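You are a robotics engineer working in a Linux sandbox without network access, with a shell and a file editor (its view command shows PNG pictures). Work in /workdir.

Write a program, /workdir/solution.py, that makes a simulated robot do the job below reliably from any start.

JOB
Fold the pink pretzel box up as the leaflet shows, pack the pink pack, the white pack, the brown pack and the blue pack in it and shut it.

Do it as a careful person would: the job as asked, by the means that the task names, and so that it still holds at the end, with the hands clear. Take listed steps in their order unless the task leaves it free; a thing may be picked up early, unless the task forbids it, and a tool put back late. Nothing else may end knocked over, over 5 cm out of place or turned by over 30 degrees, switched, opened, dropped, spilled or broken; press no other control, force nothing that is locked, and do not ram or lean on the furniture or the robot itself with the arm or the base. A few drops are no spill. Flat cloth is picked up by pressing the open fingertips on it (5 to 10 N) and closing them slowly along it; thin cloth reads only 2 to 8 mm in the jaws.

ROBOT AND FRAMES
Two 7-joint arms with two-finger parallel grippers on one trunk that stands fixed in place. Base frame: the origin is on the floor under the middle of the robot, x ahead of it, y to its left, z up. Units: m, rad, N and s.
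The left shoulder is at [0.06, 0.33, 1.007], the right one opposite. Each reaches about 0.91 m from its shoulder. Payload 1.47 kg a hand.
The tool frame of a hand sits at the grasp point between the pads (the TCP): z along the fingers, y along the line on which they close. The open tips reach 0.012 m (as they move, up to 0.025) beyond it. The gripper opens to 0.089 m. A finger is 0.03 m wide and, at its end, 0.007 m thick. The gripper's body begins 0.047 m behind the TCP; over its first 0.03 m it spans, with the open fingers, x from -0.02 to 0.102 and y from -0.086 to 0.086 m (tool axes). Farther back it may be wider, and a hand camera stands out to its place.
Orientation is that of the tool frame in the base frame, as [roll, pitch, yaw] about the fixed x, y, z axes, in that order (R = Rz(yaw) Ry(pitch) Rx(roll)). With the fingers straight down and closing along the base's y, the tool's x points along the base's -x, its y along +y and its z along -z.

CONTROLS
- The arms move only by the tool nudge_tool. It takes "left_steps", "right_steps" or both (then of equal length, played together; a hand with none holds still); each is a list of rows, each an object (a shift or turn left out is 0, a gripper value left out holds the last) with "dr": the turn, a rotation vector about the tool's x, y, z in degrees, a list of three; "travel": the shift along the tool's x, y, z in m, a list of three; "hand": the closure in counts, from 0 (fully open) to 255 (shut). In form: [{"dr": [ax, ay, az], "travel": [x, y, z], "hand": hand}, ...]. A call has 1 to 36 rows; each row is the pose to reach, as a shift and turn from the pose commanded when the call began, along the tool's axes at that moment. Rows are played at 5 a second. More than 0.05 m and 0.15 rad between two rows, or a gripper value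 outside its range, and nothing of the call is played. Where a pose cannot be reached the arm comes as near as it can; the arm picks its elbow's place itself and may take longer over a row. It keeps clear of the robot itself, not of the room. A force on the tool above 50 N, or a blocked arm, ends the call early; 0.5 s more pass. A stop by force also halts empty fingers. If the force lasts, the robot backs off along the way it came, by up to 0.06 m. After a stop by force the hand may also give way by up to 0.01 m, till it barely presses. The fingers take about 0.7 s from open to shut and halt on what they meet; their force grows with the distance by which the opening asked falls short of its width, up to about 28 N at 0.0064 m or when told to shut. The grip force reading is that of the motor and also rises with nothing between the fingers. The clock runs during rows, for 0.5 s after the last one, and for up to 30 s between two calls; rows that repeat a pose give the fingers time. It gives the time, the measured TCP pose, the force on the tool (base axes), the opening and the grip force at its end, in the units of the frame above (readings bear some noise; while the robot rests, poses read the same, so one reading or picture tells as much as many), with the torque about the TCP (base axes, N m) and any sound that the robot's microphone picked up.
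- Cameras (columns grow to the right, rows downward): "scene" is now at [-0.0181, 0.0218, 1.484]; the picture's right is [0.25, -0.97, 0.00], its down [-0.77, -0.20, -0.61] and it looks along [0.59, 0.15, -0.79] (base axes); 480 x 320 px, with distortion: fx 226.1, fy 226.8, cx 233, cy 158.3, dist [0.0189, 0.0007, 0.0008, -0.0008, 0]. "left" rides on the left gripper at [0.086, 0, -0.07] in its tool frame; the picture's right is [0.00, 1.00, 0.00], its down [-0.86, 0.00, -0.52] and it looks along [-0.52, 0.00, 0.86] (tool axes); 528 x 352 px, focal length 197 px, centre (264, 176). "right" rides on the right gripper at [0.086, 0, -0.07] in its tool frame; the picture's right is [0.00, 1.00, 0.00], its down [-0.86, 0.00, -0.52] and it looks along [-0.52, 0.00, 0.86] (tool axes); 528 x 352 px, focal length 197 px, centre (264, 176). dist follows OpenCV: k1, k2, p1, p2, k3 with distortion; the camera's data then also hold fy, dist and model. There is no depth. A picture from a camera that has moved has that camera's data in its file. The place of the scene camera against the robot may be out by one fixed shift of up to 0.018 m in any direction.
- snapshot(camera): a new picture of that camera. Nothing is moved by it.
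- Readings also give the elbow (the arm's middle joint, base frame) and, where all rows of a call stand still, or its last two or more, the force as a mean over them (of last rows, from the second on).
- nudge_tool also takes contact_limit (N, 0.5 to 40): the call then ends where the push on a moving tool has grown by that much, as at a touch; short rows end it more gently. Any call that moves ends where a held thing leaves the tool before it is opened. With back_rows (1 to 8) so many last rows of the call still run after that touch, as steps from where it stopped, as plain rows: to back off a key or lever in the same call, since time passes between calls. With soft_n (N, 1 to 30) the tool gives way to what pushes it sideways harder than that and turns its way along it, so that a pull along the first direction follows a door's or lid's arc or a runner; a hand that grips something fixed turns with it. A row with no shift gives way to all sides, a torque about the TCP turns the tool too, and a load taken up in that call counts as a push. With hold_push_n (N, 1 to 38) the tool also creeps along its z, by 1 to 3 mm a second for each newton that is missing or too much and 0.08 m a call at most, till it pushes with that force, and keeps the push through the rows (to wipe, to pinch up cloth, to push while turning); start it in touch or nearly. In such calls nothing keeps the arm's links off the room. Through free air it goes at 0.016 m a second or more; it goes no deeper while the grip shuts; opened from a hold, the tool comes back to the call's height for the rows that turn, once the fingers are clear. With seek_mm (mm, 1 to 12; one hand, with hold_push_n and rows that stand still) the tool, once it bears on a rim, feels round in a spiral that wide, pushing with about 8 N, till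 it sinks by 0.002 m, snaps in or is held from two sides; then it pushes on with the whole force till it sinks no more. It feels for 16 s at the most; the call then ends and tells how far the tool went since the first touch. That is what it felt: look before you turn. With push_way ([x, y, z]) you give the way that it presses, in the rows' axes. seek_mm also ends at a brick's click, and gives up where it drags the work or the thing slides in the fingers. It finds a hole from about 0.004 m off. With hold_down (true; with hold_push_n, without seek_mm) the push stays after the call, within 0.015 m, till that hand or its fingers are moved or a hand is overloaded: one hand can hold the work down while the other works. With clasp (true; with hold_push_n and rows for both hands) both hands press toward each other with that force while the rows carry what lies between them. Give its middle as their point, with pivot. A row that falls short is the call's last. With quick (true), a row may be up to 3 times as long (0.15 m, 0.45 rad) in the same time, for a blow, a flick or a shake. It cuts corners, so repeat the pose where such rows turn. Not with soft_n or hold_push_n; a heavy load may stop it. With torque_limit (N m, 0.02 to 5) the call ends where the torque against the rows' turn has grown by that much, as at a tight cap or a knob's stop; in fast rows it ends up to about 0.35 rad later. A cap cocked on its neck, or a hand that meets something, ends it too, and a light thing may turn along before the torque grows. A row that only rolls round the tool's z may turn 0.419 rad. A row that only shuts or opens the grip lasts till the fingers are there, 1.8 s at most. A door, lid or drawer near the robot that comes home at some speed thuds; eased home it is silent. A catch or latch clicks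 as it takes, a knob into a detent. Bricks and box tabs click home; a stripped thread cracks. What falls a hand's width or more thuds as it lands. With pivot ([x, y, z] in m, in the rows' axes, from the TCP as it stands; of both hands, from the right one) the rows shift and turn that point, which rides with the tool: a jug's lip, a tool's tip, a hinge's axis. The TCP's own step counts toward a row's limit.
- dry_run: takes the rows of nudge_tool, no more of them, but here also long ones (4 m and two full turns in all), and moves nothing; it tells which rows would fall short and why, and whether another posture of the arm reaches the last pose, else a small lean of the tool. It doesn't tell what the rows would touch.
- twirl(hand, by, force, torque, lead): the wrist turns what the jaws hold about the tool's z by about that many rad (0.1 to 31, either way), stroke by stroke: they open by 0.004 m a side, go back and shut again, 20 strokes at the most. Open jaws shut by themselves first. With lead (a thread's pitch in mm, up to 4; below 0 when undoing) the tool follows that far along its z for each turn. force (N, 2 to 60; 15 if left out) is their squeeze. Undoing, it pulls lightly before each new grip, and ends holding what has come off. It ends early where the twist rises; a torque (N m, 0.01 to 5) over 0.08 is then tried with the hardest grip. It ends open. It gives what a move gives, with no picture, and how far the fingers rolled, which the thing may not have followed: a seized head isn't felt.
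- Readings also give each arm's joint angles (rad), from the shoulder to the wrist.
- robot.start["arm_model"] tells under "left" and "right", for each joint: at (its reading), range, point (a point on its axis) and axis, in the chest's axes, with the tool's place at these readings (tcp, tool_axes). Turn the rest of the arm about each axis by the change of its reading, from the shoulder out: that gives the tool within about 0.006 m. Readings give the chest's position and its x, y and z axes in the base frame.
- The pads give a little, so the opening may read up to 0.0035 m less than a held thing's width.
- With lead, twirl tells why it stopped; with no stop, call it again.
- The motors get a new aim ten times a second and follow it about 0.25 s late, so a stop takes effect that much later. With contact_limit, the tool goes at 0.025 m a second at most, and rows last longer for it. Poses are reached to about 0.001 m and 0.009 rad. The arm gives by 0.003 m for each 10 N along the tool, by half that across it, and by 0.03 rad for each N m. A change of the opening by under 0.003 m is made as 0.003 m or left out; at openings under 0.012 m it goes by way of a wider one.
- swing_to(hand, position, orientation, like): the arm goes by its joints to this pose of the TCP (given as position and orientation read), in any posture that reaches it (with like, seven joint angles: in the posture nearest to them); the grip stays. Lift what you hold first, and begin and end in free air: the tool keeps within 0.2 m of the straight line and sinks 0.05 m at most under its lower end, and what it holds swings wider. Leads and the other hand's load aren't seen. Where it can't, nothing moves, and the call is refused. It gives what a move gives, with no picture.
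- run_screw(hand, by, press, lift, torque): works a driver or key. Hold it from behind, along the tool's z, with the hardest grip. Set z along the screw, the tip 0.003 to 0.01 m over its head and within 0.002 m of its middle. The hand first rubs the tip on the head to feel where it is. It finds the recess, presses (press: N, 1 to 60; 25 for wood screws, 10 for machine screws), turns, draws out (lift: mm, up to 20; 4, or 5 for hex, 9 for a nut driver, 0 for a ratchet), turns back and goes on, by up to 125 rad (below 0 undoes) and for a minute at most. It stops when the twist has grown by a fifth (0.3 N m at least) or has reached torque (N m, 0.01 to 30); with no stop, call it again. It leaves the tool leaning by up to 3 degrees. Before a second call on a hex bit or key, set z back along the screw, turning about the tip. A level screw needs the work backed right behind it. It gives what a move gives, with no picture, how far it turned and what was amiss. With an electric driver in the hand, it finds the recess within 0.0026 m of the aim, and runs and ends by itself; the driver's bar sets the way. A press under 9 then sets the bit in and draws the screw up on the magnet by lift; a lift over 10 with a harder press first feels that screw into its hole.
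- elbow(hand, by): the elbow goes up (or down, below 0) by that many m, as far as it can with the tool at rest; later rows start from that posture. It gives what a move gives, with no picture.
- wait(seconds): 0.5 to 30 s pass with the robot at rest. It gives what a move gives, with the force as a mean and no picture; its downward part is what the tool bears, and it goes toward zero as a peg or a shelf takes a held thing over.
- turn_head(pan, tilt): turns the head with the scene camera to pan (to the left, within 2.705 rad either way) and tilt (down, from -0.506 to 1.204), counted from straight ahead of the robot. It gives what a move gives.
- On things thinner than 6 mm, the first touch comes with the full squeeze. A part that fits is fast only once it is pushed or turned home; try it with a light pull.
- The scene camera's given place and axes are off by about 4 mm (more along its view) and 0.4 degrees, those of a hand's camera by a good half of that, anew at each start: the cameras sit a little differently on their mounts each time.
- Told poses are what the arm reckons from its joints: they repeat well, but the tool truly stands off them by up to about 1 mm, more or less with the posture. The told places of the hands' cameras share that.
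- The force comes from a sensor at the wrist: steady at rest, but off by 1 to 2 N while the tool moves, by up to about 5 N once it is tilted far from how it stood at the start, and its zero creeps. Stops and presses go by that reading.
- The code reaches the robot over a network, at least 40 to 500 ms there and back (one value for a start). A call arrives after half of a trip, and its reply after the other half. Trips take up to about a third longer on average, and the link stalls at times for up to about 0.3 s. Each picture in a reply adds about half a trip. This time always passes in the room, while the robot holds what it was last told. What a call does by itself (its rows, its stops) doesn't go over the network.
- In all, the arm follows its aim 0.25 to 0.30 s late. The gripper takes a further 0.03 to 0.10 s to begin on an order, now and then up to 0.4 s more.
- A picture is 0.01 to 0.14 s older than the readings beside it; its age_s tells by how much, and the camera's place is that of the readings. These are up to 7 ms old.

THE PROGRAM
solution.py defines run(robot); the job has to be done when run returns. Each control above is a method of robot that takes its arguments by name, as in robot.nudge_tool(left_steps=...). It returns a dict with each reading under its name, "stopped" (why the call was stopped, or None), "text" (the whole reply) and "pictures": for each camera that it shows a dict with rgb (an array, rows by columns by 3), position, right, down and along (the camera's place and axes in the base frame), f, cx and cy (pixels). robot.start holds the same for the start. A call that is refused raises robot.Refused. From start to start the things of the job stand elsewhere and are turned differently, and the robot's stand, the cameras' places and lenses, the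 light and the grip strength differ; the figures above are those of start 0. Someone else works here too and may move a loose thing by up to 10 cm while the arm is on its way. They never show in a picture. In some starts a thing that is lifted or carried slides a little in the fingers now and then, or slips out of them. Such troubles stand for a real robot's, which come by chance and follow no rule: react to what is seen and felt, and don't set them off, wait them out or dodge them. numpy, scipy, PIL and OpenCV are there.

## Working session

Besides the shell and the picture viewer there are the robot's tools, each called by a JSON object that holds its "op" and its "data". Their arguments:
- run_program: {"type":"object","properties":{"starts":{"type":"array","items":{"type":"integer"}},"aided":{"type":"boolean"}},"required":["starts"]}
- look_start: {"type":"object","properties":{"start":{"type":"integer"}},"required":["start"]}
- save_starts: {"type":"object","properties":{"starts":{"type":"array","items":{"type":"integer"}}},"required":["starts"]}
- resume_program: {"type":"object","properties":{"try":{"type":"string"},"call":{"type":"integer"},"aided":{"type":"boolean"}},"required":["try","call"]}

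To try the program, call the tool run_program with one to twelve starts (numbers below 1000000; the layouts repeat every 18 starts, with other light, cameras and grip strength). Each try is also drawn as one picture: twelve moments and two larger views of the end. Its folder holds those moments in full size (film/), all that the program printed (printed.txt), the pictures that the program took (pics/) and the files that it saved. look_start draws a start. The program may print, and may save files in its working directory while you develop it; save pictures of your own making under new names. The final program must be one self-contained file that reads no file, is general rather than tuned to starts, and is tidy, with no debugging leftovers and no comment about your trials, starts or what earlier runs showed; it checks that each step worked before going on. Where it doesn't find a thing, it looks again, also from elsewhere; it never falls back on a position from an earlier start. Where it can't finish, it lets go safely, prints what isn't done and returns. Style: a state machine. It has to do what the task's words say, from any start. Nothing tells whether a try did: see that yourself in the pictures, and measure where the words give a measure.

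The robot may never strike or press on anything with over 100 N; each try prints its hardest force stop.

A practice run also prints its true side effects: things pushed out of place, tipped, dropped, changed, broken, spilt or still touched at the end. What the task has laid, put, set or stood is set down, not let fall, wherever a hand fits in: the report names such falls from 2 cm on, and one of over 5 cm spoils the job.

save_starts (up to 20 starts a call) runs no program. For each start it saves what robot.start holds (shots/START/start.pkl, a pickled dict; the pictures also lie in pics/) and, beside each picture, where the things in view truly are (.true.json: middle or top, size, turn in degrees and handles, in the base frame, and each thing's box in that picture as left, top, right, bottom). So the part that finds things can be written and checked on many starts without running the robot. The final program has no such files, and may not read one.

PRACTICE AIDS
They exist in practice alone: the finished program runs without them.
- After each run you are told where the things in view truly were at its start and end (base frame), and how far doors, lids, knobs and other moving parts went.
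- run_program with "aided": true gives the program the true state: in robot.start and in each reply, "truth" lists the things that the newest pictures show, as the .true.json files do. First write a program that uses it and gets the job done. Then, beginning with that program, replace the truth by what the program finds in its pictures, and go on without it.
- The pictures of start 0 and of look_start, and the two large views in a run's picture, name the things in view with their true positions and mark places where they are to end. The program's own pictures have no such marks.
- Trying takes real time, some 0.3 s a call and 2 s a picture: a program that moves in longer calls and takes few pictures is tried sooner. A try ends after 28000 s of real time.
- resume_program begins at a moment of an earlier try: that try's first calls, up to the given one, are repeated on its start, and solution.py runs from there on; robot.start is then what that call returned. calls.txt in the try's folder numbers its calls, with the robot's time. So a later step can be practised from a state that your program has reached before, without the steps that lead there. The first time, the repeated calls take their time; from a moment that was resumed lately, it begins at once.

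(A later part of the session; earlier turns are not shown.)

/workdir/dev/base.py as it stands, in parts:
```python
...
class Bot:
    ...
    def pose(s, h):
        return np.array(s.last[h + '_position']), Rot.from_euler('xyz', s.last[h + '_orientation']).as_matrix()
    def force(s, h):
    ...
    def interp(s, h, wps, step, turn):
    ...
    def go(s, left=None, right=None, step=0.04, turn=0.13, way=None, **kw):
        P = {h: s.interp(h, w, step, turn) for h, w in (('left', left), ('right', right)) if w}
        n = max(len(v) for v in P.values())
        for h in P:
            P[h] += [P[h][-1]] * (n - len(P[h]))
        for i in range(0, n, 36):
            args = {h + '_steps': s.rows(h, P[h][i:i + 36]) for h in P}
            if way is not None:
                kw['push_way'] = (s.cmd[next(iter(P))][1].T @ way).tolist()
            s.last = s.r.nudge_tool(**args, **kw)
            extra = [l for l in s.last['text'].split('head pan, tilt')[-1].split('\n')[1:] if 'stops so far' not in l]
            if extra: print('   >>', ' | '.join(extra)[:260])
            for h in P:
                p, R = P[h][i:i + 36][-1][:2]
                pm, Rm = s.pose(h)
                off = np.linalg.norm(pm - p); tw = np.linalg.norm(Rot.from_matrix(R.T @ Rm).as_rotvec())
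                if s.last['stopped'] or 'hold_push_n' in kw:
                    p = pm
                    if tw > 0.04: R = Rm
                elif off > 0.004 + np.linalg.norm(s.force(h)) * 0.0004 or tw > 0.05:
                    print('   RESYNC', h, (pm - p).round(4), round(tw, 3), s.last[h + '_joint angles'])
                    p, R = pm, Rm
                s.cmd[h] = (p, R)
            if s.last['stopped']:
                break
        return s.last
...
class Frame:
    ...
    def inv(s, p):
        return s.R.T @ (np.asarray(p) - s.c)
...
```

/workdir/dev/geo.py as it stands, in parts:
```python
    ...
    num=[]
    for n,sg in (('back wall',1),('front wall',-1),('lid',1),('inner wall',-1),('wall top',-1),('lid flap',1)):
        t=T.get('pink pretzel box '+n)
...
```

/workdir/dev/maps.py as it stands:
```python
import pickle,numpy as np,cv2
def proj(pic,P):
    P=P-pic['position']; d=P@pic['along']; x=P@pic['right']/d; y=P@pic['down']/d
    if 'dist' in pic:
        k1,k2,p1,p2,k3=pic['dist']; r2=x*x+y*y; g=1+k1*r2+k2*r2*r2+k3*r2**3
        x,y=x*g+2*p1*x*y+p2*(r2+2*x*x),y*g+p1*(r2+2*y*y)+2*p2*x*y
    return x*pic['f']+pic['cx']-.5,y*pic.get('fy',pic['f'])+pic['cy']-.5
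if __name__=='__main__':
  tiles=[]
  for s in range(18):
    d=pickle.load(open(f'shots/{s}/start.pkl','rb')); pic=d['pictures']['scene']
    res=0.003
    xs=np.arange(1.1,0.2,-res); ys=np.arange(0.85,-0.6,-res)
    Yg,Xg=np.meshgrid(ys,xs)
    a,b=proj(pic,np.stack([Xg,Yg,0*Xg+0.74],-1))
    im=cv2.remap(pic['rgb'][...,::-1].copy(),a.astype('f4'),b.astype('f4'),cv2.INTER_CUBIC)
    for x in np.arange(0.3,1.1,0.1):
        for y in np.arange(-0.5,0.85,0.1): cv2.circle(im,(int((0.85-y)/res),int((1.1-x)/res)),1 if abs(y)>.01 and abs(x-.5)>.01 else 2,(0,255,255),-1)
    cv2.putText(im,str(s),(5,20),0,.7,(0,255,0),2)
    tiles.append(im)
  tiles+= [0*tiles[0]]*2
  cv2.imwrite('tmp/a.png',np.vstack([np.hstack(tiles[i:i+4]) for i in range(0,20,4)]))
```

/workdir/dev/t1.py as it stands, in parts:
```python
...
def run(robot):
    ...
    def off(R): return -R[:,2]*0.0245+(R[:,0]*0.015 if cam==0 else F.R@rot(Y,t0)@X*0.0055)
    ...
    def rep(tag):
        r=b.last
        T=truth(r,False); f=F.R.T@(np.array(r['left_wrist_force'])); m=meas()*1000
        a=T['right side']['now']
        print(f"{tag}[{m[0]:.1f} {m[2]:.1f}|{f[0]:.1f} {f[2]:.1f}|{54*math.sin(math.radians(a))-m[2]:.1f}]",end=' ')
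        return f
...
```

View /workdir/tmp/a.png

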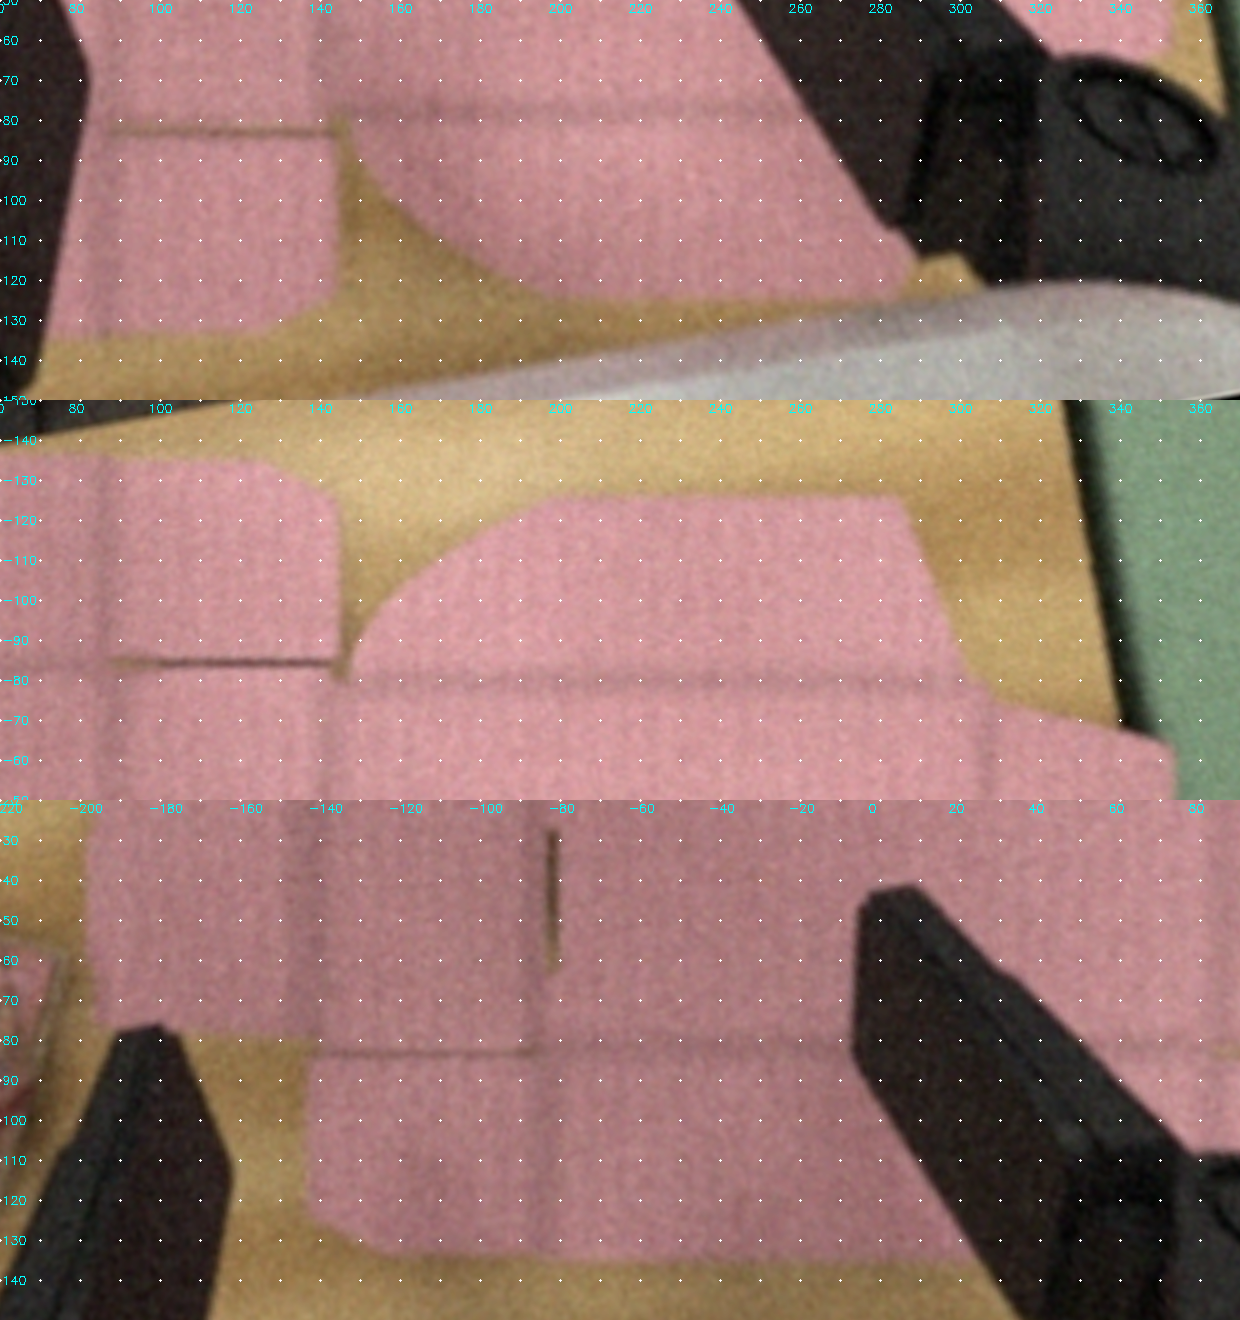

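```bash
cd /workdir
cat > dev/sim.py <<'EOF'
"""own rough offline model: blank + two floating grippers, with the robot's API"""
import math, pickle, numpy as np, mujoco, cv2
from scipy.spatial.transform import Rotation as Rot
from scipy.spatial import ConvexHull
T=0.0008
def mir(P,s): return [(s*u,v) for u,v in P]
def rect(w,a,b): return [(-w,a),(w,a),(w,b),(-w,b)]
PAN={'floor':(None,(0,0),None,rect(83,-86.6,86.6),0)}
for n,s in (('left',-1),('right',1)):
    PAN[n+' side']=('floor',(s*83.5,0),(0,-s,0),mir([(84,-84.3),(137.5,-84.3),(137.5,84.3),(84,84.3)],s),.168)
    for m,t in (('front',-1),('back',1)):
        PAN[f'{n} {m} ear']=(n+' side',(s*110,t*84.8),(t,0,0),[(s*u,t*v) for u,v in ((85.5,85.3),(134.5,85.3),(134.5,126),(124,143.5),(85.5,143.5))],.05)
PAN['front wall']=('floor',(0,-87.1),(-1,0,0),rect(83.5,-140.8,-87.6),.167)
PAN['wall top']=('front wall',(0,-141.1),(-1,0,0),rect(79,-145.6,-141.3),.158)
PAN['inner wall']=('wall top',(0,-145.8),(-1,0,0),rect(79,-197,-146.1),.158)
PAN['back wall']=('floor',(0,87.1),(1,0,0),rect(83.5,87.6,140.8),.167)
PAN['lid']=('back wall',(0,141.1),(1,0,0),rect(79.6,141.5,307.6),.16)
for n,s in (('left',-1),('right',1)):
    PAN[n+' lid wing']=('lid',(s*80,220),(0,-s,0),mir([(80.4,147.5),(90,150),(100,157),(114,175),(125.5,198),(125.5,285),(80.4,301)],s),.153)
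PAN['lid flap']=('lid',(0,308),(1,0,0),[(-75,308.4),(75,308.4),(65,353),(-65,353)],.15)
def f(a): return ' '.join('%.6g'%x for x in np.ravel(a))
def build(box,packs,edge,mu_f,mu_c,mu_t):
    meshes=[]
    def mesh(V,**kw):
        meshes.append(f'<mesh name="m{len(meshes)}" vertex="{f(V)}"/>')
        return f'<geom type="mesh" mesh="m{len(meshes)-1}" '+' '.join(f'{k}="{v}"' for k,v in kw.items())+'/>'
    def panel(n):
        par,piv,ax,P,L=PAN[n]; piv=np.array(piv)/1e3; P=np.array(P)/1e3-piv
        at=f'density="280" friction="{mu_c}" contype="1" conaffinity="7" rgba="1 .65 .72 1"'
        if len(P)==4 and n!='lid flap':
            g=f'<geom type="box" pos="{f(P.mean(0))} 0" size="{f(np.ptp(P,axis=0)/2)} {T}" {at}/>'
        else: g=mesh([(u,v,z) for u,v in P for z in (-T,T)])[:-2]+at+'/>'
        kids=''.join(panel(k) for k in PAN if PAN[k][0]==n)
        if par is None:
            return f'<body name="{n}" pos="{box[0]} {box[1]} {0.74+T}" euler="0 0 {math.radians(box[2])}"><freejoint/>{g}{kids}</body>'
        return f'<body name="{n}" pos="{f(piv-np.array(PAN[par][1])/1e3)} 0"><joint name="{n}" axis="{f(ax)}" stiffness="{.42*L}" damping="{.012*L}" armature="2e-6" range="-1 3.1"/>{g}{kids}</body>'
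    def hand(h,bit):
        at=dict(contype=bit,conaffinity=1+(6-bit),friction=mu_f,priority=1,mass=0.001,rgba='.25 .25 .25 1'); wh=dict(at,rgba='.85 .85 .9 1',friction=.5)
        def prism(P,x0,x1,a): return mesh([(x,y/1e3,z/1e3) for y,z in P for x in (x0/1e3,x1/1e3)],**a)
        def cyl(r,z0,z1): return mesh([(r*math.cos(a),r*math.sin(a),z) for a in np.arange(12)*math.pi/6 for z in (z0,z1)],**wh)
        s=f'<body name="{h}m" mocap="true"/><body name="{h}" gravcomp="1"><freejoint name="{h}"/><inertial pos="0 0 0" mass=".2" diaginertia=".005 .005 .005"/>'
        s+=prism([(-38,-77),(38,-77),(30,-47),(-30,-47)],-20,20,wh)+prism([(-50,-77),(50,-77),(40,-120),(-40,-120)],-30,30,wh)+cyl(.04,-.1,-.2)+cyl(.05,-.2,-.3)
        s+=prism([(-14,-90),(14,-90),(14,-62),(-14,-62)],70,102,at)+prism([(-10,-135),(10,-135),(10,-85),(-10,-85)],35,90,at)
        for k in (1,-1):
            m=lambda P:[(k*y,z) for y,z in P]
            fin=lambda P:m([(y-26,59.5-hh) for y,hh in P])
            I='<inertial pos="0 0 0" mass=".02" diaginertia="1e-5 1e-5 1e-5"/>'
            pad=f'<geom type="box" pos="0 {k*(-.026+.00235)} {.0595-.0185}" size=".015 .00235 .0185" '+' '.join(f'{a}="{v}"' for a,v in at.items())+'/>'
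            s+=f'<body gravcomp="1" pos="0 {k*.035} {.0591-.1486}">{I}<joint name="{h}d{k}" axis="{k} 0 0" armature=".01" damping=".5"/>'+prism(m([(-5,-6),(30,2),(44,25),(42,48),(30,46)]),-8,8,at)
            s+=f'<body gravcomp="1" pos="0 {k*.035465} .042039">{I}<joint name="{h}f{k}" axis="{-k} 0 0" armature=".01"/>{pad}'
            s+=prism(fin([(2,1.2),(6.7,1.2),(6.7,30),(2,30)]),-14.8,14.8,at)+prism(fin([(2,7.5),(13.3,7.5),(13.3,30),(18.6,46),(2,46)]),-14,14,at)+prism(fin([(4,40),(18.6,46),(33,58),(30,66),(4,52)]),-12,12,at)+'</body></body>'
            s+=f'<body gravcomp="1" pos="0 {k*.02} {.0741-.1486}">{I}<joint name="{h}i{k}" axis="{k} 0 0" armature=".01"/>'+prism(m([(-4,3),(4,-3),(40,39),(31,45)]),-16,16,at)+'</body>'
        eq=f'<weld body1="{h}m" body2="{h}" relpose="0 0 0 1 0 0 0" solref="0.02 1" solimp=".9 .9 .001"/>'+''.join(f'<joint joint1="{h}{j}" joint2="{h}d1" solref=".003 1"/>' for j in ('d-1','f1','f-1','i1','i-1'))
        return s+'</body>',eq,f'<position joint="{h}d1" kp="40" kv="1" forcerange="-2.8 2.8"/>'
    H=[hand('left',2),hand('right',4)]
    body=panel('floor')+''.join(f'<body name="{n} pack" pos="{x} {y} {z+.0105}" euler="0 0 {math.radians(a)}"><freejoint/><geom type="box" size=".026 .037 .0105" mass=".03" contype="1" conaffinity="7" friction=".5" rgba=".6 .5 .3 1"/></body>' for n,(x,y,z,a) in packs.items())
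    return f'''<mujoco><compiler angle="radian"/><option timestep="0.001" integrator="implicitfast" cone="elliptic" impratio="10" noslip_iterations="2"/>
<default><geom solref=".004 1" solimp=".95 .99 .001"/></default><asset>{''.join(meshes)}</asset><worldbody>
<geom name="table" type="box" pos="{edge+.4} 0 .72" size=".4 .8 .02" friction="{mu_t}" contype="1" conaffinity="7" rgba=".8 .65 .4 1"/>{body}{H[0][0]}{H[1][0]}</worldbody>
<equality>{H[0][1]}{H[1][1]}{''.join(f'<joint name="lock {n}" joint1="{n}" polycoef="1.5708 0 0 0 0" active="false" solref=".004 1"/>' for n in ('front wall','wall top','inner wall'))}</equality><actuator>{H[0][2]}{H[1][2]}</actuator></mujoco>'''
QS=np.linspace(0,.87,88); WS=2*(.035+.035465*np.cos(QS)-.042039*np.sin(QS)-.026)
class Sim:
    class Refused(Exception): pass
    def __init__(s,box=(.5,.08,0),packs={},edge=.33,mu_f=.9,mu_c=.4,mu_t=.4,angles={},film=0):
        s.m=m=mujoco.MjModel.from_xml_string(build(box,packs,edge,mu_f,mu_c,mu_t)); s.d=d=mujoco.MjData(m)
        s.st=pickle.load(open('/workdir/shots/7/start.pkl','rb'))
        s.names=list(PAN)[1:]; s.qa=np.array([m.joint(n).qposadr[0] for n in s.names]); s.peak=np.zeros(len(s.qa))
        s.cmd={}; s.aim={}; s.w={}; s.wc={}; s.frames=[]; s.film=film; s.views=['u']; s.centre=None; s.seen={}; s.n=0; s.locked=False
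        for n,(a,st) in angles.items():
            d.qpos[m.joint(n).qposadr[0]]=math.radians(a); m.qpos_spring[m.joint(n).qposadr[0]]=math.radians(st)
        for h in ('left','right'):
            s.place(h,np.array(s.st[h+'_position']),Rot.from_euler('xyz',s.st[h+'_orientation'])); s.w[h]=s.wc[h]=.089
        s.faces={}
        for g in range(m.ngeom):
            if m.geom_type[g]==7: i=m.geom_dataid[g]; V=m.mesh_vert[m.mesh_vertadr[i]:m.mesh_vertadr[i]+m.mesh_vertnum[i]].astype(float)
            else: V=np.array([[x,y,z] for x in (-1,1) for y in (-1,1) for z in (-1,1)])*m.geom_size[g]
            E=[]
            for e in ConvexHull(V).equations:
                if not any(np.dot(e[:3],q[:3])>.9999 for q in E): E.append(e)
            s.faces[g]=[(e[:3],V[np.abs(V@e[:3]+e[3])<2e-5]) for e in E]
        s.run(0.3); s.start=dict(s.st,**s.reply())
    def place(s,h,p,R):
        a=s.m.joint(h).qposadr[0]; s.d.qpos[a:a+3]=p; s.d.qpos[a+3:a+7]=np.roll(R.as_quat(),1); s.cmd[h]=(p,R); s.aim[h]=(p,R)
    def force(s,h):
        F=np.zeros(3); c6=np.zeros(6); bit=2 if h=='left' else 4
        for i,c in enumerate(s.d.contact):
            sg=int(s.m.geom_contype[c.geom2]==bit)-int(s.m.geom_contype[c.geom1]==bit)
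            if sg: mujoco.mj_contactForce(s.m,s.d,i,c6); F+=sg*c.frame.reshape(3,3).T@c6[:3]
        return F
    def contacts(s,lim=.05):
        out={}; c6=np.zeros(6)
        def nm(g):
            b=s.m.geom_bodyid[g]; n=s.m.body(b).name
            return {2:'L',4:'R'}[s.m.geom_contype[g]]+('body' if n else 'fin') if s.m.geom_contype[g]>1 else n
        for i,c in enumerate(s.d.contact):
            mujoco.mj_contactForce(s.m,s.d,i,c6); k='/'.join(sorted((nm(c.geom1),nm(c.geom2)))); out[k]=out.get(k,0)+c6[0]
        return {k:round(float(v),1) for k,v in out.items() if v>lim and not(k.endswith('world') and k[0] not in 'LR')}
    def angles(s): return dict(zip(s.names,np.degrees(s.d.qpos[s.qa]).round(1).tolist()))
    def run(s,t,to=None):
        m,d=s.m,s.d; n=max(1,round(t/.005)); c0=dict(s.cmd)
        rv={h:(c0[h][1].inv()*to[h][1]).as_rotvec() for h in to or {}}
        for i in range(1,n+1):
            for h in rv: s.cmd[h]=(c0[h][0]+(to[h][0]-c0[h][0])*i/n, c0[h][1]*Rot.from_rotvec(rv[h]*i/n))
            for k,h in enumerate(('left','right')):
                if h in rv or i==1: d.mocap_pos[k]=s.cmd[h][0]; d.mocap_quat[k]=np.roll(s.cmd[h][1].as_quat(),1)
                s.w[h]+=min(max(s.wc[h]-s.w[h],-.00065),.00065); d.ctrl[k]=np.interp(-s.w[h],-WS,QS)
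            mujoco.mj_step(m,d,5)
            q=d.qpos[s.qa]; sp=m.qpos_spring[s.qa]
            m.qpos_spring[s.qa]=np.minimum(np.maximum(sp,.6*(q-.253)),q+.253+np.abs(sp)*.667)
            s.n+=1
            if s.n%20==0:
                for k,v in s.contacts().items(): s.seen[k]=max(s.seen.get(k,0),v)
                a=s.angles()
                if not s.locked and abs(a['front wall']-90)<5 and abs(a['front wall']+a['wall top']+a['inner wall']-270)<3: s.locked=True; d.eq_active[-3:]=1
            if s.film and s.n%round(s.film/.005)==0: s.shoot()
    def reply(s,stopped=None):
        r={'stopped':stopped,'text':'head pan, tilt','time_s':s.d.time}
        for h in ('left','right'):
            b=s.d.body(h); r[h+'_position']=b.xpos.tolist(); r[h+'_orientation']=Rot.from_matrix(b.xmat.reshape(3,3)).as_euler('xyz').tolist()
            r[h+'_wrist_force']=s.force(h).tolist(); r[h+'_width']=float(np.interp(s.d.joint(h+'d1').qpos[0],QS,WS)); r[h+'_joint angles']=[0]*7
            r[h+'_grasp_force']=abs(float(s.d.actuator_force[int(h=='right')]))*10
        b=s.d.body('floor'); r['box']=(b.xpos[0],b.xpos[1],math.degrees(math.atan2(b.xmat[3],b.xmat[0]))); r['angles']=s.angles()
        return r
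    def nudge_tool(s,left_steps=None,right_steps=None,contact_limit=None,hold_push_n=None,push_way=(0,0,1),hold_down=False):
        rows={h:r for h,r in (('left',left_steps),('right',right_steps)) if r}; c0=dict(s.cmd); creep={h:0 for h in rows}; f0={h:s.force(h) for h in rows}
        for i in range(len(next(iter(rows.values())))):
            to={}; a=dict(s.cmd); only=True
            for h in rows:
                row=rows[h][i]; p,R=c0[h]
                if 'hand' in row: s.wc[h]=.089*(1-row['hand']/255)
                to[h]=(p+R.apply(np.array(row.get('travel',(0,0,0)))+creep[h]*np.array(push_way)),R*Rot.from_rotvec(np.radians(row.get('dr',(0,0,0)))))
                dp=np.linalg.norm(to[h][0]-a[h][0]); dr=(a[h][1].inv()*to[h][1]).as_rotvec()
                if dp>.0501 or np.linalg.norm(dr)>(.42 if np.linalg.norm(dr[:2])<1e-3 else .1501): raise s.Refused('row too long')
                only&=dp<1e-5 and np.linalg.norm(dr)<1e-4
                if hold_push_n:
                    way=R.apply(push_way); e=.0004*(hold_push_n+s.force(h)@way); e=np.clip(e,-.001,.0032 if np.linalg.norm(s.force(h))<.3 else .001); creep[h]+=e; to[h]=(to[h][0]+way*e,to[h][1])
            s.run(.2,to)
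            while only and any(abs(s.w[h]-s.wc[h])>1e-4 for h in rows): s.run(.1)
            for h in rows:
                if np.linalg.norm(s.force(h)-f0[h])>(contact_limit or 50): s.run(.5); return s.reply('force')
        s.run(.5); return s.reply()
    def swing_to(s,hand,position,orientation,like=None):
        s.run(2,{hand:(np.array(position),Rot.from_euler('xyz',orientation))}); s.run(.3); return s.reply()
    def wait(s,seconds): s.run(seconds); return s.reply()
    def draw(s,view,c,px=330,span=.3):
        az,el={'u':(0,0),'v':(90,0),'z':(0,89.9),'i':(35,35),'j':(-40,30)}[view]; az,el=math.radians(az),math.radians(el)
        fw=np.array([math.cos(az)*math.cos(el),math.sin(az)*math.cos(el),-math.sin(el)]); rt=np.cross(fw,[0,0,1]); rt/=np.linalg.norm(rt); dn=np.cross(fw,rt); C=np.array([rt,dn,fw]); k=px/span
        im=np.full((px,px,3),255,np.uint8); zb=np.full((px,px),1e9); yy,xx=np.mgrid[:px,:px]; wire=[]
        for g,F in s.faces.items():
            R=C@s.d.geom_xmat[g].reshape(3,3); t=C@(s.d.geom_xpos[g]-c); name=s.m.body(s.m.geom_bodyid[g]).name
            for n,V in F:
                n=R@n
                if n[2]>-1e-3: continue
                P=(V@R.T+t)*k+[px/2,px/2,0]; hull=cv2.convexHull((P[:,:2]*16).astype(np.int32))
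                if view=='u' and ('side' in name or 'wing' in name): wire.append(hull); continue
                mk=np.zeros((px,px),np.uint8); cv2.fillConvexPoly(mk,hull,1,8,4); cv2.polylines(mk,[hull],True,2,1,8,4); i=np.nonzero(mk)
                z=np.clip(P[0,2]-(n[0]*(i[1]-P[0,0])+n[1]*(i[0]-P[0,1]))/n[2],P[:,2].min(),P[:,2].max()); ok=z<zb[i]; i=(i[0][ok],i[1][ok]); zb[i]=z[ok]
                im[i]=(s.m.geom_rgba[g][2::-1]*255*(.6-.4*n[2]))[None]*np.where(mk[i]==2,.55,1)[:,None]
        for hull in wire: cv2.polylines(im,[hull],True,(255,120,0),1,16,4)
        return im
    def shoot(s,tag=''):
        c=s.d.body('floor').xpos+(s.centre if s.centre is not None else np.array([0,0,.08]))
        for v in s.views:
            im=s.draw(v,c,span=getattr(s,'span',.3)); cv2.putText(im,f'{s.d.time:.1f} {tag}',(3,14),0,.45,(0,0,200)); s.frames.append(im)
    def save(s,out='/workdir/tmp/a.png',cols=4,most=16):
        F=s.frames[-most:]; F=F+[F[0]*0]*(-len(F)%cols); cv2.imwrite(out,np.vstack([np.hstack(F[i:i+cols]) for i in range(0,len(F),cols)])); s.frames=[]
if __name__=='__main__':
    import time; s=Sim(); t=time.time(); s.run(2); print(time.time()-t)
    s.place('left',np.array([.5,.08,.8]),Rot.from_euler('x',math.pi)); s.run(.1); s.views=list('uvi'); s.shoot(); s.wc['left']=0; s.run(1); s.shoot(); s.save(cols=3); print(s.reply())
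EOF
python3 dev/sim.py
```

```text
0.2891385555267334
{'stopped': None, 'text': 'head pan, tilt', 'time_s': 3.3999999999997366, 'left_position': [0.5, 0.08000003890717264, 0.7999999979801069], 'left_orientation': [-3.1415926530319287, 0.0, 0.0], 'left_wrist_force': [0.0, 0.0, 0.0], 'left_width': 3.553739250230527e-05, 'left_joint angles': [0, 0, 0, 0, 0, 0, 0], 'left_grasp_force': 0.06990984408851375, 'right_position': [0.3784, -0.2656, 1.0708], 'right_orientation': [-3.141, 0.002000000000000224, 3.1411853071795868], 'right_wrist_force': [0.0, 0.0, 0.0], 'right_width': 0.08893000000000001, 'right_joint angles': [0, 0, 0, 0, 0, 0, 0], 'right_grasp_force': 1.0563786748972336e-16, 'box': (np.float64(0.5000000825675098), np.float64(0.07999958681477869), 1.3390456833706215e-05), 'angles': {'left side': 0.0, 'left front ear': 0.0, 'left back ear': 0.0, 'right side': 0.0, 'right front ear': 0.0, 'right back ear': 0.0, 'front wall': 0.0, 'wall top': -0.0, 'inner wall': 0.0, 'back wall': -0.0, 'lid': -0.0, 'left lid wing': 0.0, 'right lid wing': 0.1, 'lid flap': 0.0}}
```

View /workdir/tmp/a.png

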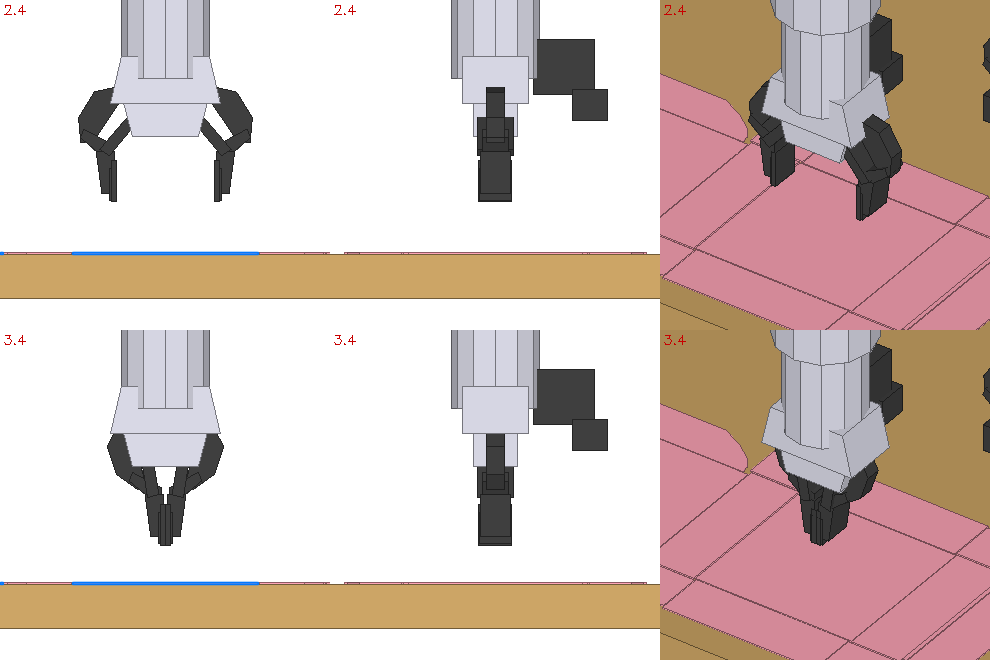

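```bash
cd /workdir; cat > dev/core.py <<'EOF'
import math

import cv2
import numpy as np
from scipy.spatial.transform import Rotation

X, Y, Z = np.eye(3)
HANDS = ('left', 'right')
TABLE = 740.0
OPEN = 89.0


def turn(axis, degrees):
    return Rotation.from_rotvec(np.asarray(axis, float) * math.radians(degrees)).as_matrix()


def heading(degrees):
    return turn(Z, degrees) @ X


def grip_axes(camera, toward=0.0, lean=0.0):
    """Tool axes, fingers down: the camera on heading `camera`, the wrist leaning to heading `toward`."""
    return turn(heading(toward + 90), lean) @ turn(Z, camera) @ np.diag([1.0, -1.0, -1.0])


def tip_reach(width):
    """How far the finger tips stand out beyond the TCP; they swing on an arc."""
    return -30.0 + math.sqrt(55.0 ** 2 - (width / 2 - 9.0) ** 2) + 0.2


class Frame:
    """A place on the table: x, y in mm and a heading in degrees."""

    def __init__(self, x, y, yaw):
        self.x, self.y, self.yaw = x, y, yaw
        self.origin, self.axes = np.array([x, y, TABLE]), turn(Z, yaw)

    def world(self, point):
        return self.origin + np.asarray(point, float) @ self.axes.T

    def local(self, point):
        return (np.asarray(point, float) - self.origin) @ self.axes

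    def child(self, u, v, yaw):
        return Frame(*self.world((u, v, 0))[:2], self.yaw + yaw)

    def pose(self, point, axes, width=0.0):
        return self.world(point), self.axes @ axes, width


class Kinematics:
    def __init__(self, start, hand):
        model, chest = start['arm_model'][hand], np.array(start['chest position'])
        self.rest = np.array(model['at'])
        self.points = (np.array(model['point']) + chest) * 1000
        self.axes = np.array(model['axis']) / np.linalg.norm(model['axis'], axis=1)[:, None]
        self.tcp = (np.array(model['tcp']) + chest) * 1000
        self.tool = np.array(model['tool_axes']).T
        self.sign = -1 if hand == 'left' else 1

    def forward(self, q):
        turns = Rotation.from_rotvec(self.axes * (q - self.rest)[:, None]).as_matrix()
        R, t, points, axes = np.eye(3), np.zeros(3), np.empty((7, 3)), np.empty((7, 3))
        for i in range(7):
            points[i], axes[i] = R @ self.points[i] + t, R @ self.axes[i]
            t, R = t + R @ (self.points[i] - turns[i] @ self.points[i]), R @ turns[i]
        return R @ self.tcp + t, R @ self.tool, points, axes

    def inverse(self, tcp, tool):
        """Joint angles with the elbow up, and the distance in mm by which they miss."""
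        bearing = math.atan2(tcp[1] - self.points[0][1], tcp[0] - self.points[0][0])
        q = np.array([self.sign * bearing, 0.3, 0.0, 1.8, 0.0, 1.0, 0.0])
        roll = self.forward(q)[1].T @ tool
        q[6] = self.sign * math.atan2(roll[1, 0] - roll[0, 1], roll[0, 0] + roll[1, 1])
        free = [0, 1, 3, 4, 5, 6]
        for _ in range(60):
            t, R, points, axes = self.forward(q)
            miss = np.r_[tcp - t, 300 * Rotation.from_matrix(tool @ R.T).as_rotvec()]
            if np.linalg.norm(miss) < 0.2:
                break
            J = np.vstack([np.cross(axes, t - points).T, 300 * axes.T])[:, free]
            dq = np.linalg.solve(J.T @ J + 400 * np.eye(6), J.T @ miss)
            q[free] += dq / max(1, np.abs(dq).max() / 0.4)
        q[6] = (q[6] + math.pi) % (2 * math.pi) - math.pi
        return q, np.linalg.norm(miss)


class Arm:
    """One arm. A pose is (point midway between the finger tips in mm, tool axes, opening in mm)."""

    def __init__(self, rig, hand):
        self.rig, self.hand = rig, hand
        self.kinematics = Kinematics(rig.robot.start, hand) if 'arm_model' in rig.robot.start else None
        self.width = self.opening
        self.resync()

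    def reading(self, name):
        return np.array(self.rig.reply[self.hand + '_' + name])

    @property
    def axes(self):
        return Rotation.from_euler('xyz', self.reading('orientation')).as_matrix()

    @property
    def opening(self):
        return float(self.reading('width')) * 1000

    @property
    def tip(self):
        return self.reading('position') * 1000 + self.axes[:, 2] * tip_reach(self.width)

    @property
    def force(self):
        return self.reading('wrist_force')

    @property
    def pose(self):
        return self.aim, self.aim_axes, self.width

    def resync(self):
        self.aim, self.aim_axes = self.tip, self.axes

    def shifted(self, by, width=None):
        return self.aim + by, self.aim_axes, self.width if width is None else width

    def rows(self, poses):
        tcp0 = self.aim - self.aim_axes[:, 2] * tip_reach(self.width)
        return [{'travel': ((tip - R[:, 2] * tip_reach(width) - tcp0) @ self.aim_axes / 1000).tolist(),
                 'dr': Rotation.from_matrix(self.aim_axes.T @ R).as_rotvec(degrees=True).tolist(),
                 'hand': int(round(255 * (1 - width / OPEN)))} for tip, R, width in poses]

    def subdivide(self, poses, step, spin, close):
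        out, (p0, R0, w0) = [], self.pose
        for p1, R1, w1 in poses:
            twist = Rotation.from_matrix(R0.T @ R1).as_rotvec()
            angle = np.linalg.norm(twist)
            n = math.ceil(max(1, np.linalg.norm(p1 - p0) / step, angle / spin, abs(w1 - w0) / close))
            out += [(p0 + (p1 - p0) * k, R0 @ Rotation.from_rotvec(twist * k).as_matrix(), w0 + (w1 - w0) * k)
                    for k in np.arange(1, n + 1) / n]
            p0, R0, w0 = p1, R1, w1
        return out

    def move(self, *poses, step=35.0, spin=0.12, close=25.0, **options):
        """Go through the poses; False if a force stop ended the move."""
        poses = self.subdivide(poses, step, spin, close)
        for i in range(0, len(poses), 36):
            batch = poses[i:i + 36]
            self.rig.call('nudge_tool', **{self.hand + '_steps': self.rows(batch)}, **options)
            self.aim, self.aim_axes, self.width = batch[-1]
            if self.rig.reply['stopped']:
                self.resync()
                return False
            give = 4 + 0.4 * np.linalg.norm(self.force)
            if 'hold_push_n' in options:
                self.aim = self.tip
            elif np.linalg.norm(self.tip - self.aim) > give:
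                print('   SHORT', self.hand, (self.tip - self.aim).round(1), self.rig.reply['text'][-300:])
                self.resync()
        return True

    def press(self, newtons, way, rows=8, **options):
        """Creep along `way` until the tool pushes with that force."""
        return self.move(*[self.pose] * rows, hold_push_n=newtons,
                         push_way=(np.asarray(way) @ self.aim_axes).tolist(), **options)

    def swing(self, pose):
        tip, R, width = pose
        tcp = tip - R[:, 2] * tip_reach(self.width)
        like = self.kinematics.inverse(tcp, R)[0]
        self.rig.call('swing_to', hand=self.hand, position=(tcp / 1000).tolist(),
                      orientation=Rotation.from_matrix(R).as_euler('xyz').tolist(), like=like.tolist())
        self.aim, self.aim_axes = tip, R


class Rig:
    def __init__(self, robot):
        self.robot, self.reply = robot, robot.start
        self.left, self.right = Arm(self, 'left'), Arm(self, 'right')

    def call(self, control, **arguments):
        self.reply = getattr(self.robot, control)(**arguments)
        return self.reply

    def picture(self, camera):
        return self.call('snapshot', camera=camera)['pictures'][camera]
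EOF
python3 -c "
import sys; sys.path.insert(0,'dev')
from core import *
print([round(tip_reach(w),1) for w in (0,20,52,89)], grip_axes(0), grip_axes(180).round(2), grip_axes(90,270,35).round(2))
"
cat > dev/skills.py <<'EOF'


FINGER = np.array([(4.7, 0.0), (6.7, 1.2), (13.3, 7.5)])


def hold(arm, box, u, v, toward, lean=30.0):
    """Pin the card to the table with the shut fingers."""
    R = grip_axes(toward + 180, toward, lean)
    over = lambda z: box.pose(np.array([u, v, z]) + R[:, 0] * 15, R)
    arm.move(over(90), over(22))
    arm.move(over(6), step=6)
    arm.press(18, -Z, hold_down=True)


def let_go(arm):
    arm.move(arm.shifted(Z * 30), step=10)
    arm.resync()


def lift_edge(arm, hinge, length, camera, degrees=36):
    """Crease a flat panel a little: carry its edge up by friction. `hinge` has x along the flat panel."""
    R = grip_axes(camera, 180, 30)
    corner = turn(Y, -30) @ X * 5.5
    at = lambda r, z: hinge.pose(np.array([r, 0, z]) + corner, R)
    arm.move(at(length + 8, 60), at(length + 6, 22))
    arm.move(at(length + 5, 3), step=6)
    arm.press(2, -Z)
    arm.press(4, hinge.axes @ -X, rows=10)
    radius, _, z0 = hinge.local(arm.tip) - corner
    angles = np.radians(np.linspace(3, degrees, 10))
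    arm.move(*[at(radius * math.cos(a), z0 + radius * math.sin(a)) for a in angles])
    carried = arm.force @ hinge.axes[:, 0]
    arm.move(arm.shifted(hinge.axes @ np.array([22, 0, -4])), step=8)
    arm.resync()
    return radius, carried


def against_panel(length, degrees):
    """Where the upright finger's tip stands (out from the hinge, up) when it holds a panel at that angle."""
    a = math.radians(degrees)
    along, outward = np.array([math.cos(a), math.sin(a)]), np.array([math.sin(a), -math.cos(a)])
    corners = FINGER * (-1, 1)
    if degrees <= 90:
        return length * along - (0, np.interp(degrees, (35, 90), (3, 13))) - corners[-1] + (0.8 * math.sin(a), 0)
    return (length - 13) * along - corners[-1] + outward * (0.8 + corners[-1] @ outward - (corners @ outward).min())


def fold_panel(arm, hinge, length, camera, first, last):
    R = grip_axes(camera)
    at = lambda r, z: hinge.pose((r, 0, z), R)
    r, z = against_panel(length, first)
    z0 = z if first <= 0 else max(z, 2.0)
    arm.move(at(r + 10, 40), at(r + 10, z0 + 18))
    arm.move(at(r + 10, z0), at(r + 3, z0), step=6)
    arm.press(2, hinge.axes @ -X, rows=6)
    dr = np.clip(hinge.local(arm.tip)[0] - r, -3, 3)
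    path = [against_panel(length, a) + np.interp(a, (first, 60), (1, 0)) * np.array([dr, z0 - z])
            for a in np.linspace(first, last, 26)[1:]]
    arm.move(*[at(*p) for p in path])
    force = arm.force
    arm.move(*[at(*against_panel(length, a)) for a in np.arange(last, 70, -15)], at(length * 0.8, length + 25))
    arm.resync()
    return force


def fold_ear(arm, box, su, sv, last=168):
    """Sweep the ear in with one finger and pinch it against its side."""
    R = grip_axes(90 * sv)
    z = 32
    def at(u, v, width):
        return box.pose((su * (u + width / 2), sv * v, z), R, width)
    hinge_u, hinge_v = 90, 84.8
    def inner(u, v, w):
        p = at(u, v, w)
        return p
    first = at(hinge_u + 22, hinge_v + 32, 70)
    arm.move((first[0] + Z * 50, first[1], 70), first)
    arm.move(at(hinge_u - 5, hinge_v + 32, 70), at(hinge_u - 35, hinge_v + 28, 70), at(hinge_u - 40, hinge_v + 5, 70),
             at(hinge_u - 40, hinge_v - 28, 70), step=8)
    gap = 2.4 + 43 * math.sin(math.radians(180 - last))
    arm.move(at(hinge_u + 1 - gap, hinge_v - 28, gap), step=8, close=8)
    yield
    arm.move(at(hinge_u - 40, hinge_v - 28, 60), step=10, close=12)
    arm.move(arm.shifted(Z * 50))
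EOF
cat > dev/off.py <<'EOF'
import sys,pickle,copy; sys.path.insert(0,'/workdir/dev')
import sim as S, mujoco
for f in ('core','skills'): exec(compile(open(f'/workdir/dev/{f}.py').read(),f,'exec'))
np.set_printoptions(suppress=True,precision=1)
def short(n): return ''.join(w[0] for w in n.split())
def start(**kw):
    global s,rig,L,R_
    s=S.Sim(**kw); rig=Rig(s); return s,rig,rig.left,rig.right
def boxf(): b=s.reply()['box']; return Frame(b[0]*1000,b[1]*1000,b[2])
def rep(tag=''):
    b=s.reply()['box']; print(f'{tag} t{s.d.time:.0f} box {b[0]*1000:.1f} {b[1]*1000:.1f} {b[2]:.1f}',' '.join(f'{short(k)}={v:.0f}' for k,v in s.angles().items() if abs(v)>1),'|',' '.join(f"{'/'.join(short(x) if x[0] not in 'LR' else x for x in k.split('/'))}:{v}" for k,v in s.seen.items()), 'LOCK'*s.locked); s.seen={}
EOF
cat > tmp/e1.py <<'EOF'
exec(open('/workdir/dev/off.py').read())
s,rig,L,R=start(box=(.45,.08,0),edge=.35)
B=boxf()
L.swing(B.pose((150,100,200),grip_axes(90)))
hold(R,B,0,-35,270,35); rep('hold')
H=B.child(83.5,50,0)
print(lift_edge(L,H,54,90)); rep('lift')
s.views=['v']; s.film=1.0
print(fold_panel(L,H,54,90,12,150)); rep('fold')
s.film=0
H=B.child(-83.5,50,180)
L.move(B.pose((100,60,90),grip_axes(90)),B.pose((-150,60,90),grip_axes(90)))
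print(fold_panel(L,H,54,-90,0,150)); rep('fold')
s.views=['z']; s.film=1.5
for su in (-1,1):
    for _ in fold_ear(L,B,su,1): rep('pinch')
    rep('ear')
s.save(most=24,cols=6)
EOF
time python3 tmp/e1.py
```

```text
[24.5, 25.2, 22.5, 12.2] [[ 1.  0.  0.]
 [ 0. -1.  0.]
 [ 0.  0. -1.]] [[-1.  0.  0.]
 [ 0.  1.  0.]
 [ 0.  0. -1.]] [[ 0.    1.    0.  ]
 [ 0.82 -0.    0.57]
 [ 0.57  0.   -0.82]]
hold t10 box 450.1 80.0 0.0  | Rfin/f:20.5 
(np.float64(56.22453233580703), np.float64(0.0))
lift t21 box 450.1 80.0 0.0 rs=6 | Rfin/f:13.3 Lfin/w:4.1 Lfin/rs:3.6 
[0. 0. 0.]
fold t33 box 450.1 80.0 0.1 rs=6 | Rfin/f:13.2 
[-2.3  0.1  2.6]
fold t48 box 450.3 79.9 -0.2 ls=81 rs=6 | Rfin/f:14.1 Lfin/ls:12.6 f/lfe:4.0 f/lbe:4.2 fw/lfe:0.9 bw/lbe:1.0 
pinch t53 box 459.0 70.5 -0.2 ls=132 rs=6 | Rfin/f:39.3 Lfin/lbe:47.6 bw/lbe:39.7 lbe/l:45.1 fw/lfe:1.5 f/lbe:28.5 f/lfe:2.5 Lfin/ls:38.3 
ear t55 box 458.7 71.0 -0.2 ls=81 lbe=2 rs=6 | Rfin/f:13.2 Lfin/ls:3.4 Lfin/lbe:0.4 bw/lbe:0.1 
pinch t63 box 458.6 71.2 -0.2 ls=81 lbe=2 rs=6 | Rfin/f:13.2 
ear t66 box 458.6 71.2 -0.2 ls=81 lbe=2 rs=6 | Rfin/f:13.2 
real	0m23.273s
user	0m23.291s
sys	0m0.072s
```

```bash
cd /workdir; python3 - <<'EOF'
import json,pickle,numpy as np
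for s in range(18):
    T={}
    for c in ['scene','left','right']:
        for t in json.load(open(f'shots/{s}/pics/000_{c}.true.json'))['things']: T[t['name']]=t
    print(s,T['pink pretzel box']['centre'][:2],T['pink pretzel box']['yaw'],[(n,t['centre'],t.get('size'),t.get('yaw'),t.get('tilt')) for n,t in T.items() if 'pretzel' not in n and 'pack' not in n])
d=pickle.load(open('shots/7/start.pkl','rb')); print(d['arm_model']['left']['range'])
EOF
python3 dev/maps.py
```

```text
0 [0.529, 0.304] -11.0 []
1 [0.543, 0.095] 38.0 []
2 [0.475, 0.174] 18.0 [('white tray', [0.56, -0.34, 0.75], [0.215, 0.215, 0.02], -90.0, 0)]
3 [0.634, 0.12] -27.0 [('white tray', [0.66, -0.44, 0.75], [0.215, 0.215, 0.02], -90.0, 0)]
4 [0.502, 0.188] -10.0 [('white tray', [0.51, -0.34, 0.75], [0.215, 0.215, 0.02], -90.0, 0)]
5 [0.558, 0.169] -6.0 [('white tray', [0.61, -0.34, 0.75], [0.215, 0.215, 0.02], -90.0, 0)]
6 [0.459, 0.251] 15.0 []
7 [0.465, 0.055] 6.0 []
8 [0.536, 0.234] 0.0 [('white tray', [0.51, -0.29, 0.75], [0.215, 0.215, 0.02], -90.0, 0)]
9 [0.651, 0.226] 18.0 [('white tray', [0.61, -0.34, 0.75], [0.215, 0.215, 0.02], -90.0, 0)]
10 [0.629, 0.169] -26.0 []
11 [0.621, 0.111] 22.0 []
12 [0.588, 0.145] 22.0 [('white tray', [0.61, -0.39, 0.75], [0.215, 0.215, 0.02], -90.0, 0)]
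13 [0.55, 0.248] 10.0 [('white tray', [0.51, -0.29, 0.75], [0.215, 0.215, 0.02], -90.0, 0)]
14 [0.551, 0.18] -2.0 [('white tray', [0.61, -0.34, 0.75], [0.215, 0.215, 0.02], -90.0, 0)]
15 [0.648, 0.245] 26.0 [('white tray', [0.66, -0.29, 0.75], [0.215, 0.215, 0.02], -90.0, 0)]
16 [0.611, 0.21] 21.0 [('white tray', [0.66, -0.29, 0.75], [0.215, 0.215, 0.02], -90.0, 0)]
17 [0.508, 0.119] -36.0 [('white tray', [0.56, -0.34, 0.75], [0.215, 0.215, 0.02], -90.0, 0)]
[[-3.05433, 3.05433], [-2.02458, 2.05949], [-3.05433, 3.05433], [-0.05236, 3.15905], [-3.05433, 3.05433], [-1.65806, 3.10669], [-3.05433, 3.05433]]
```

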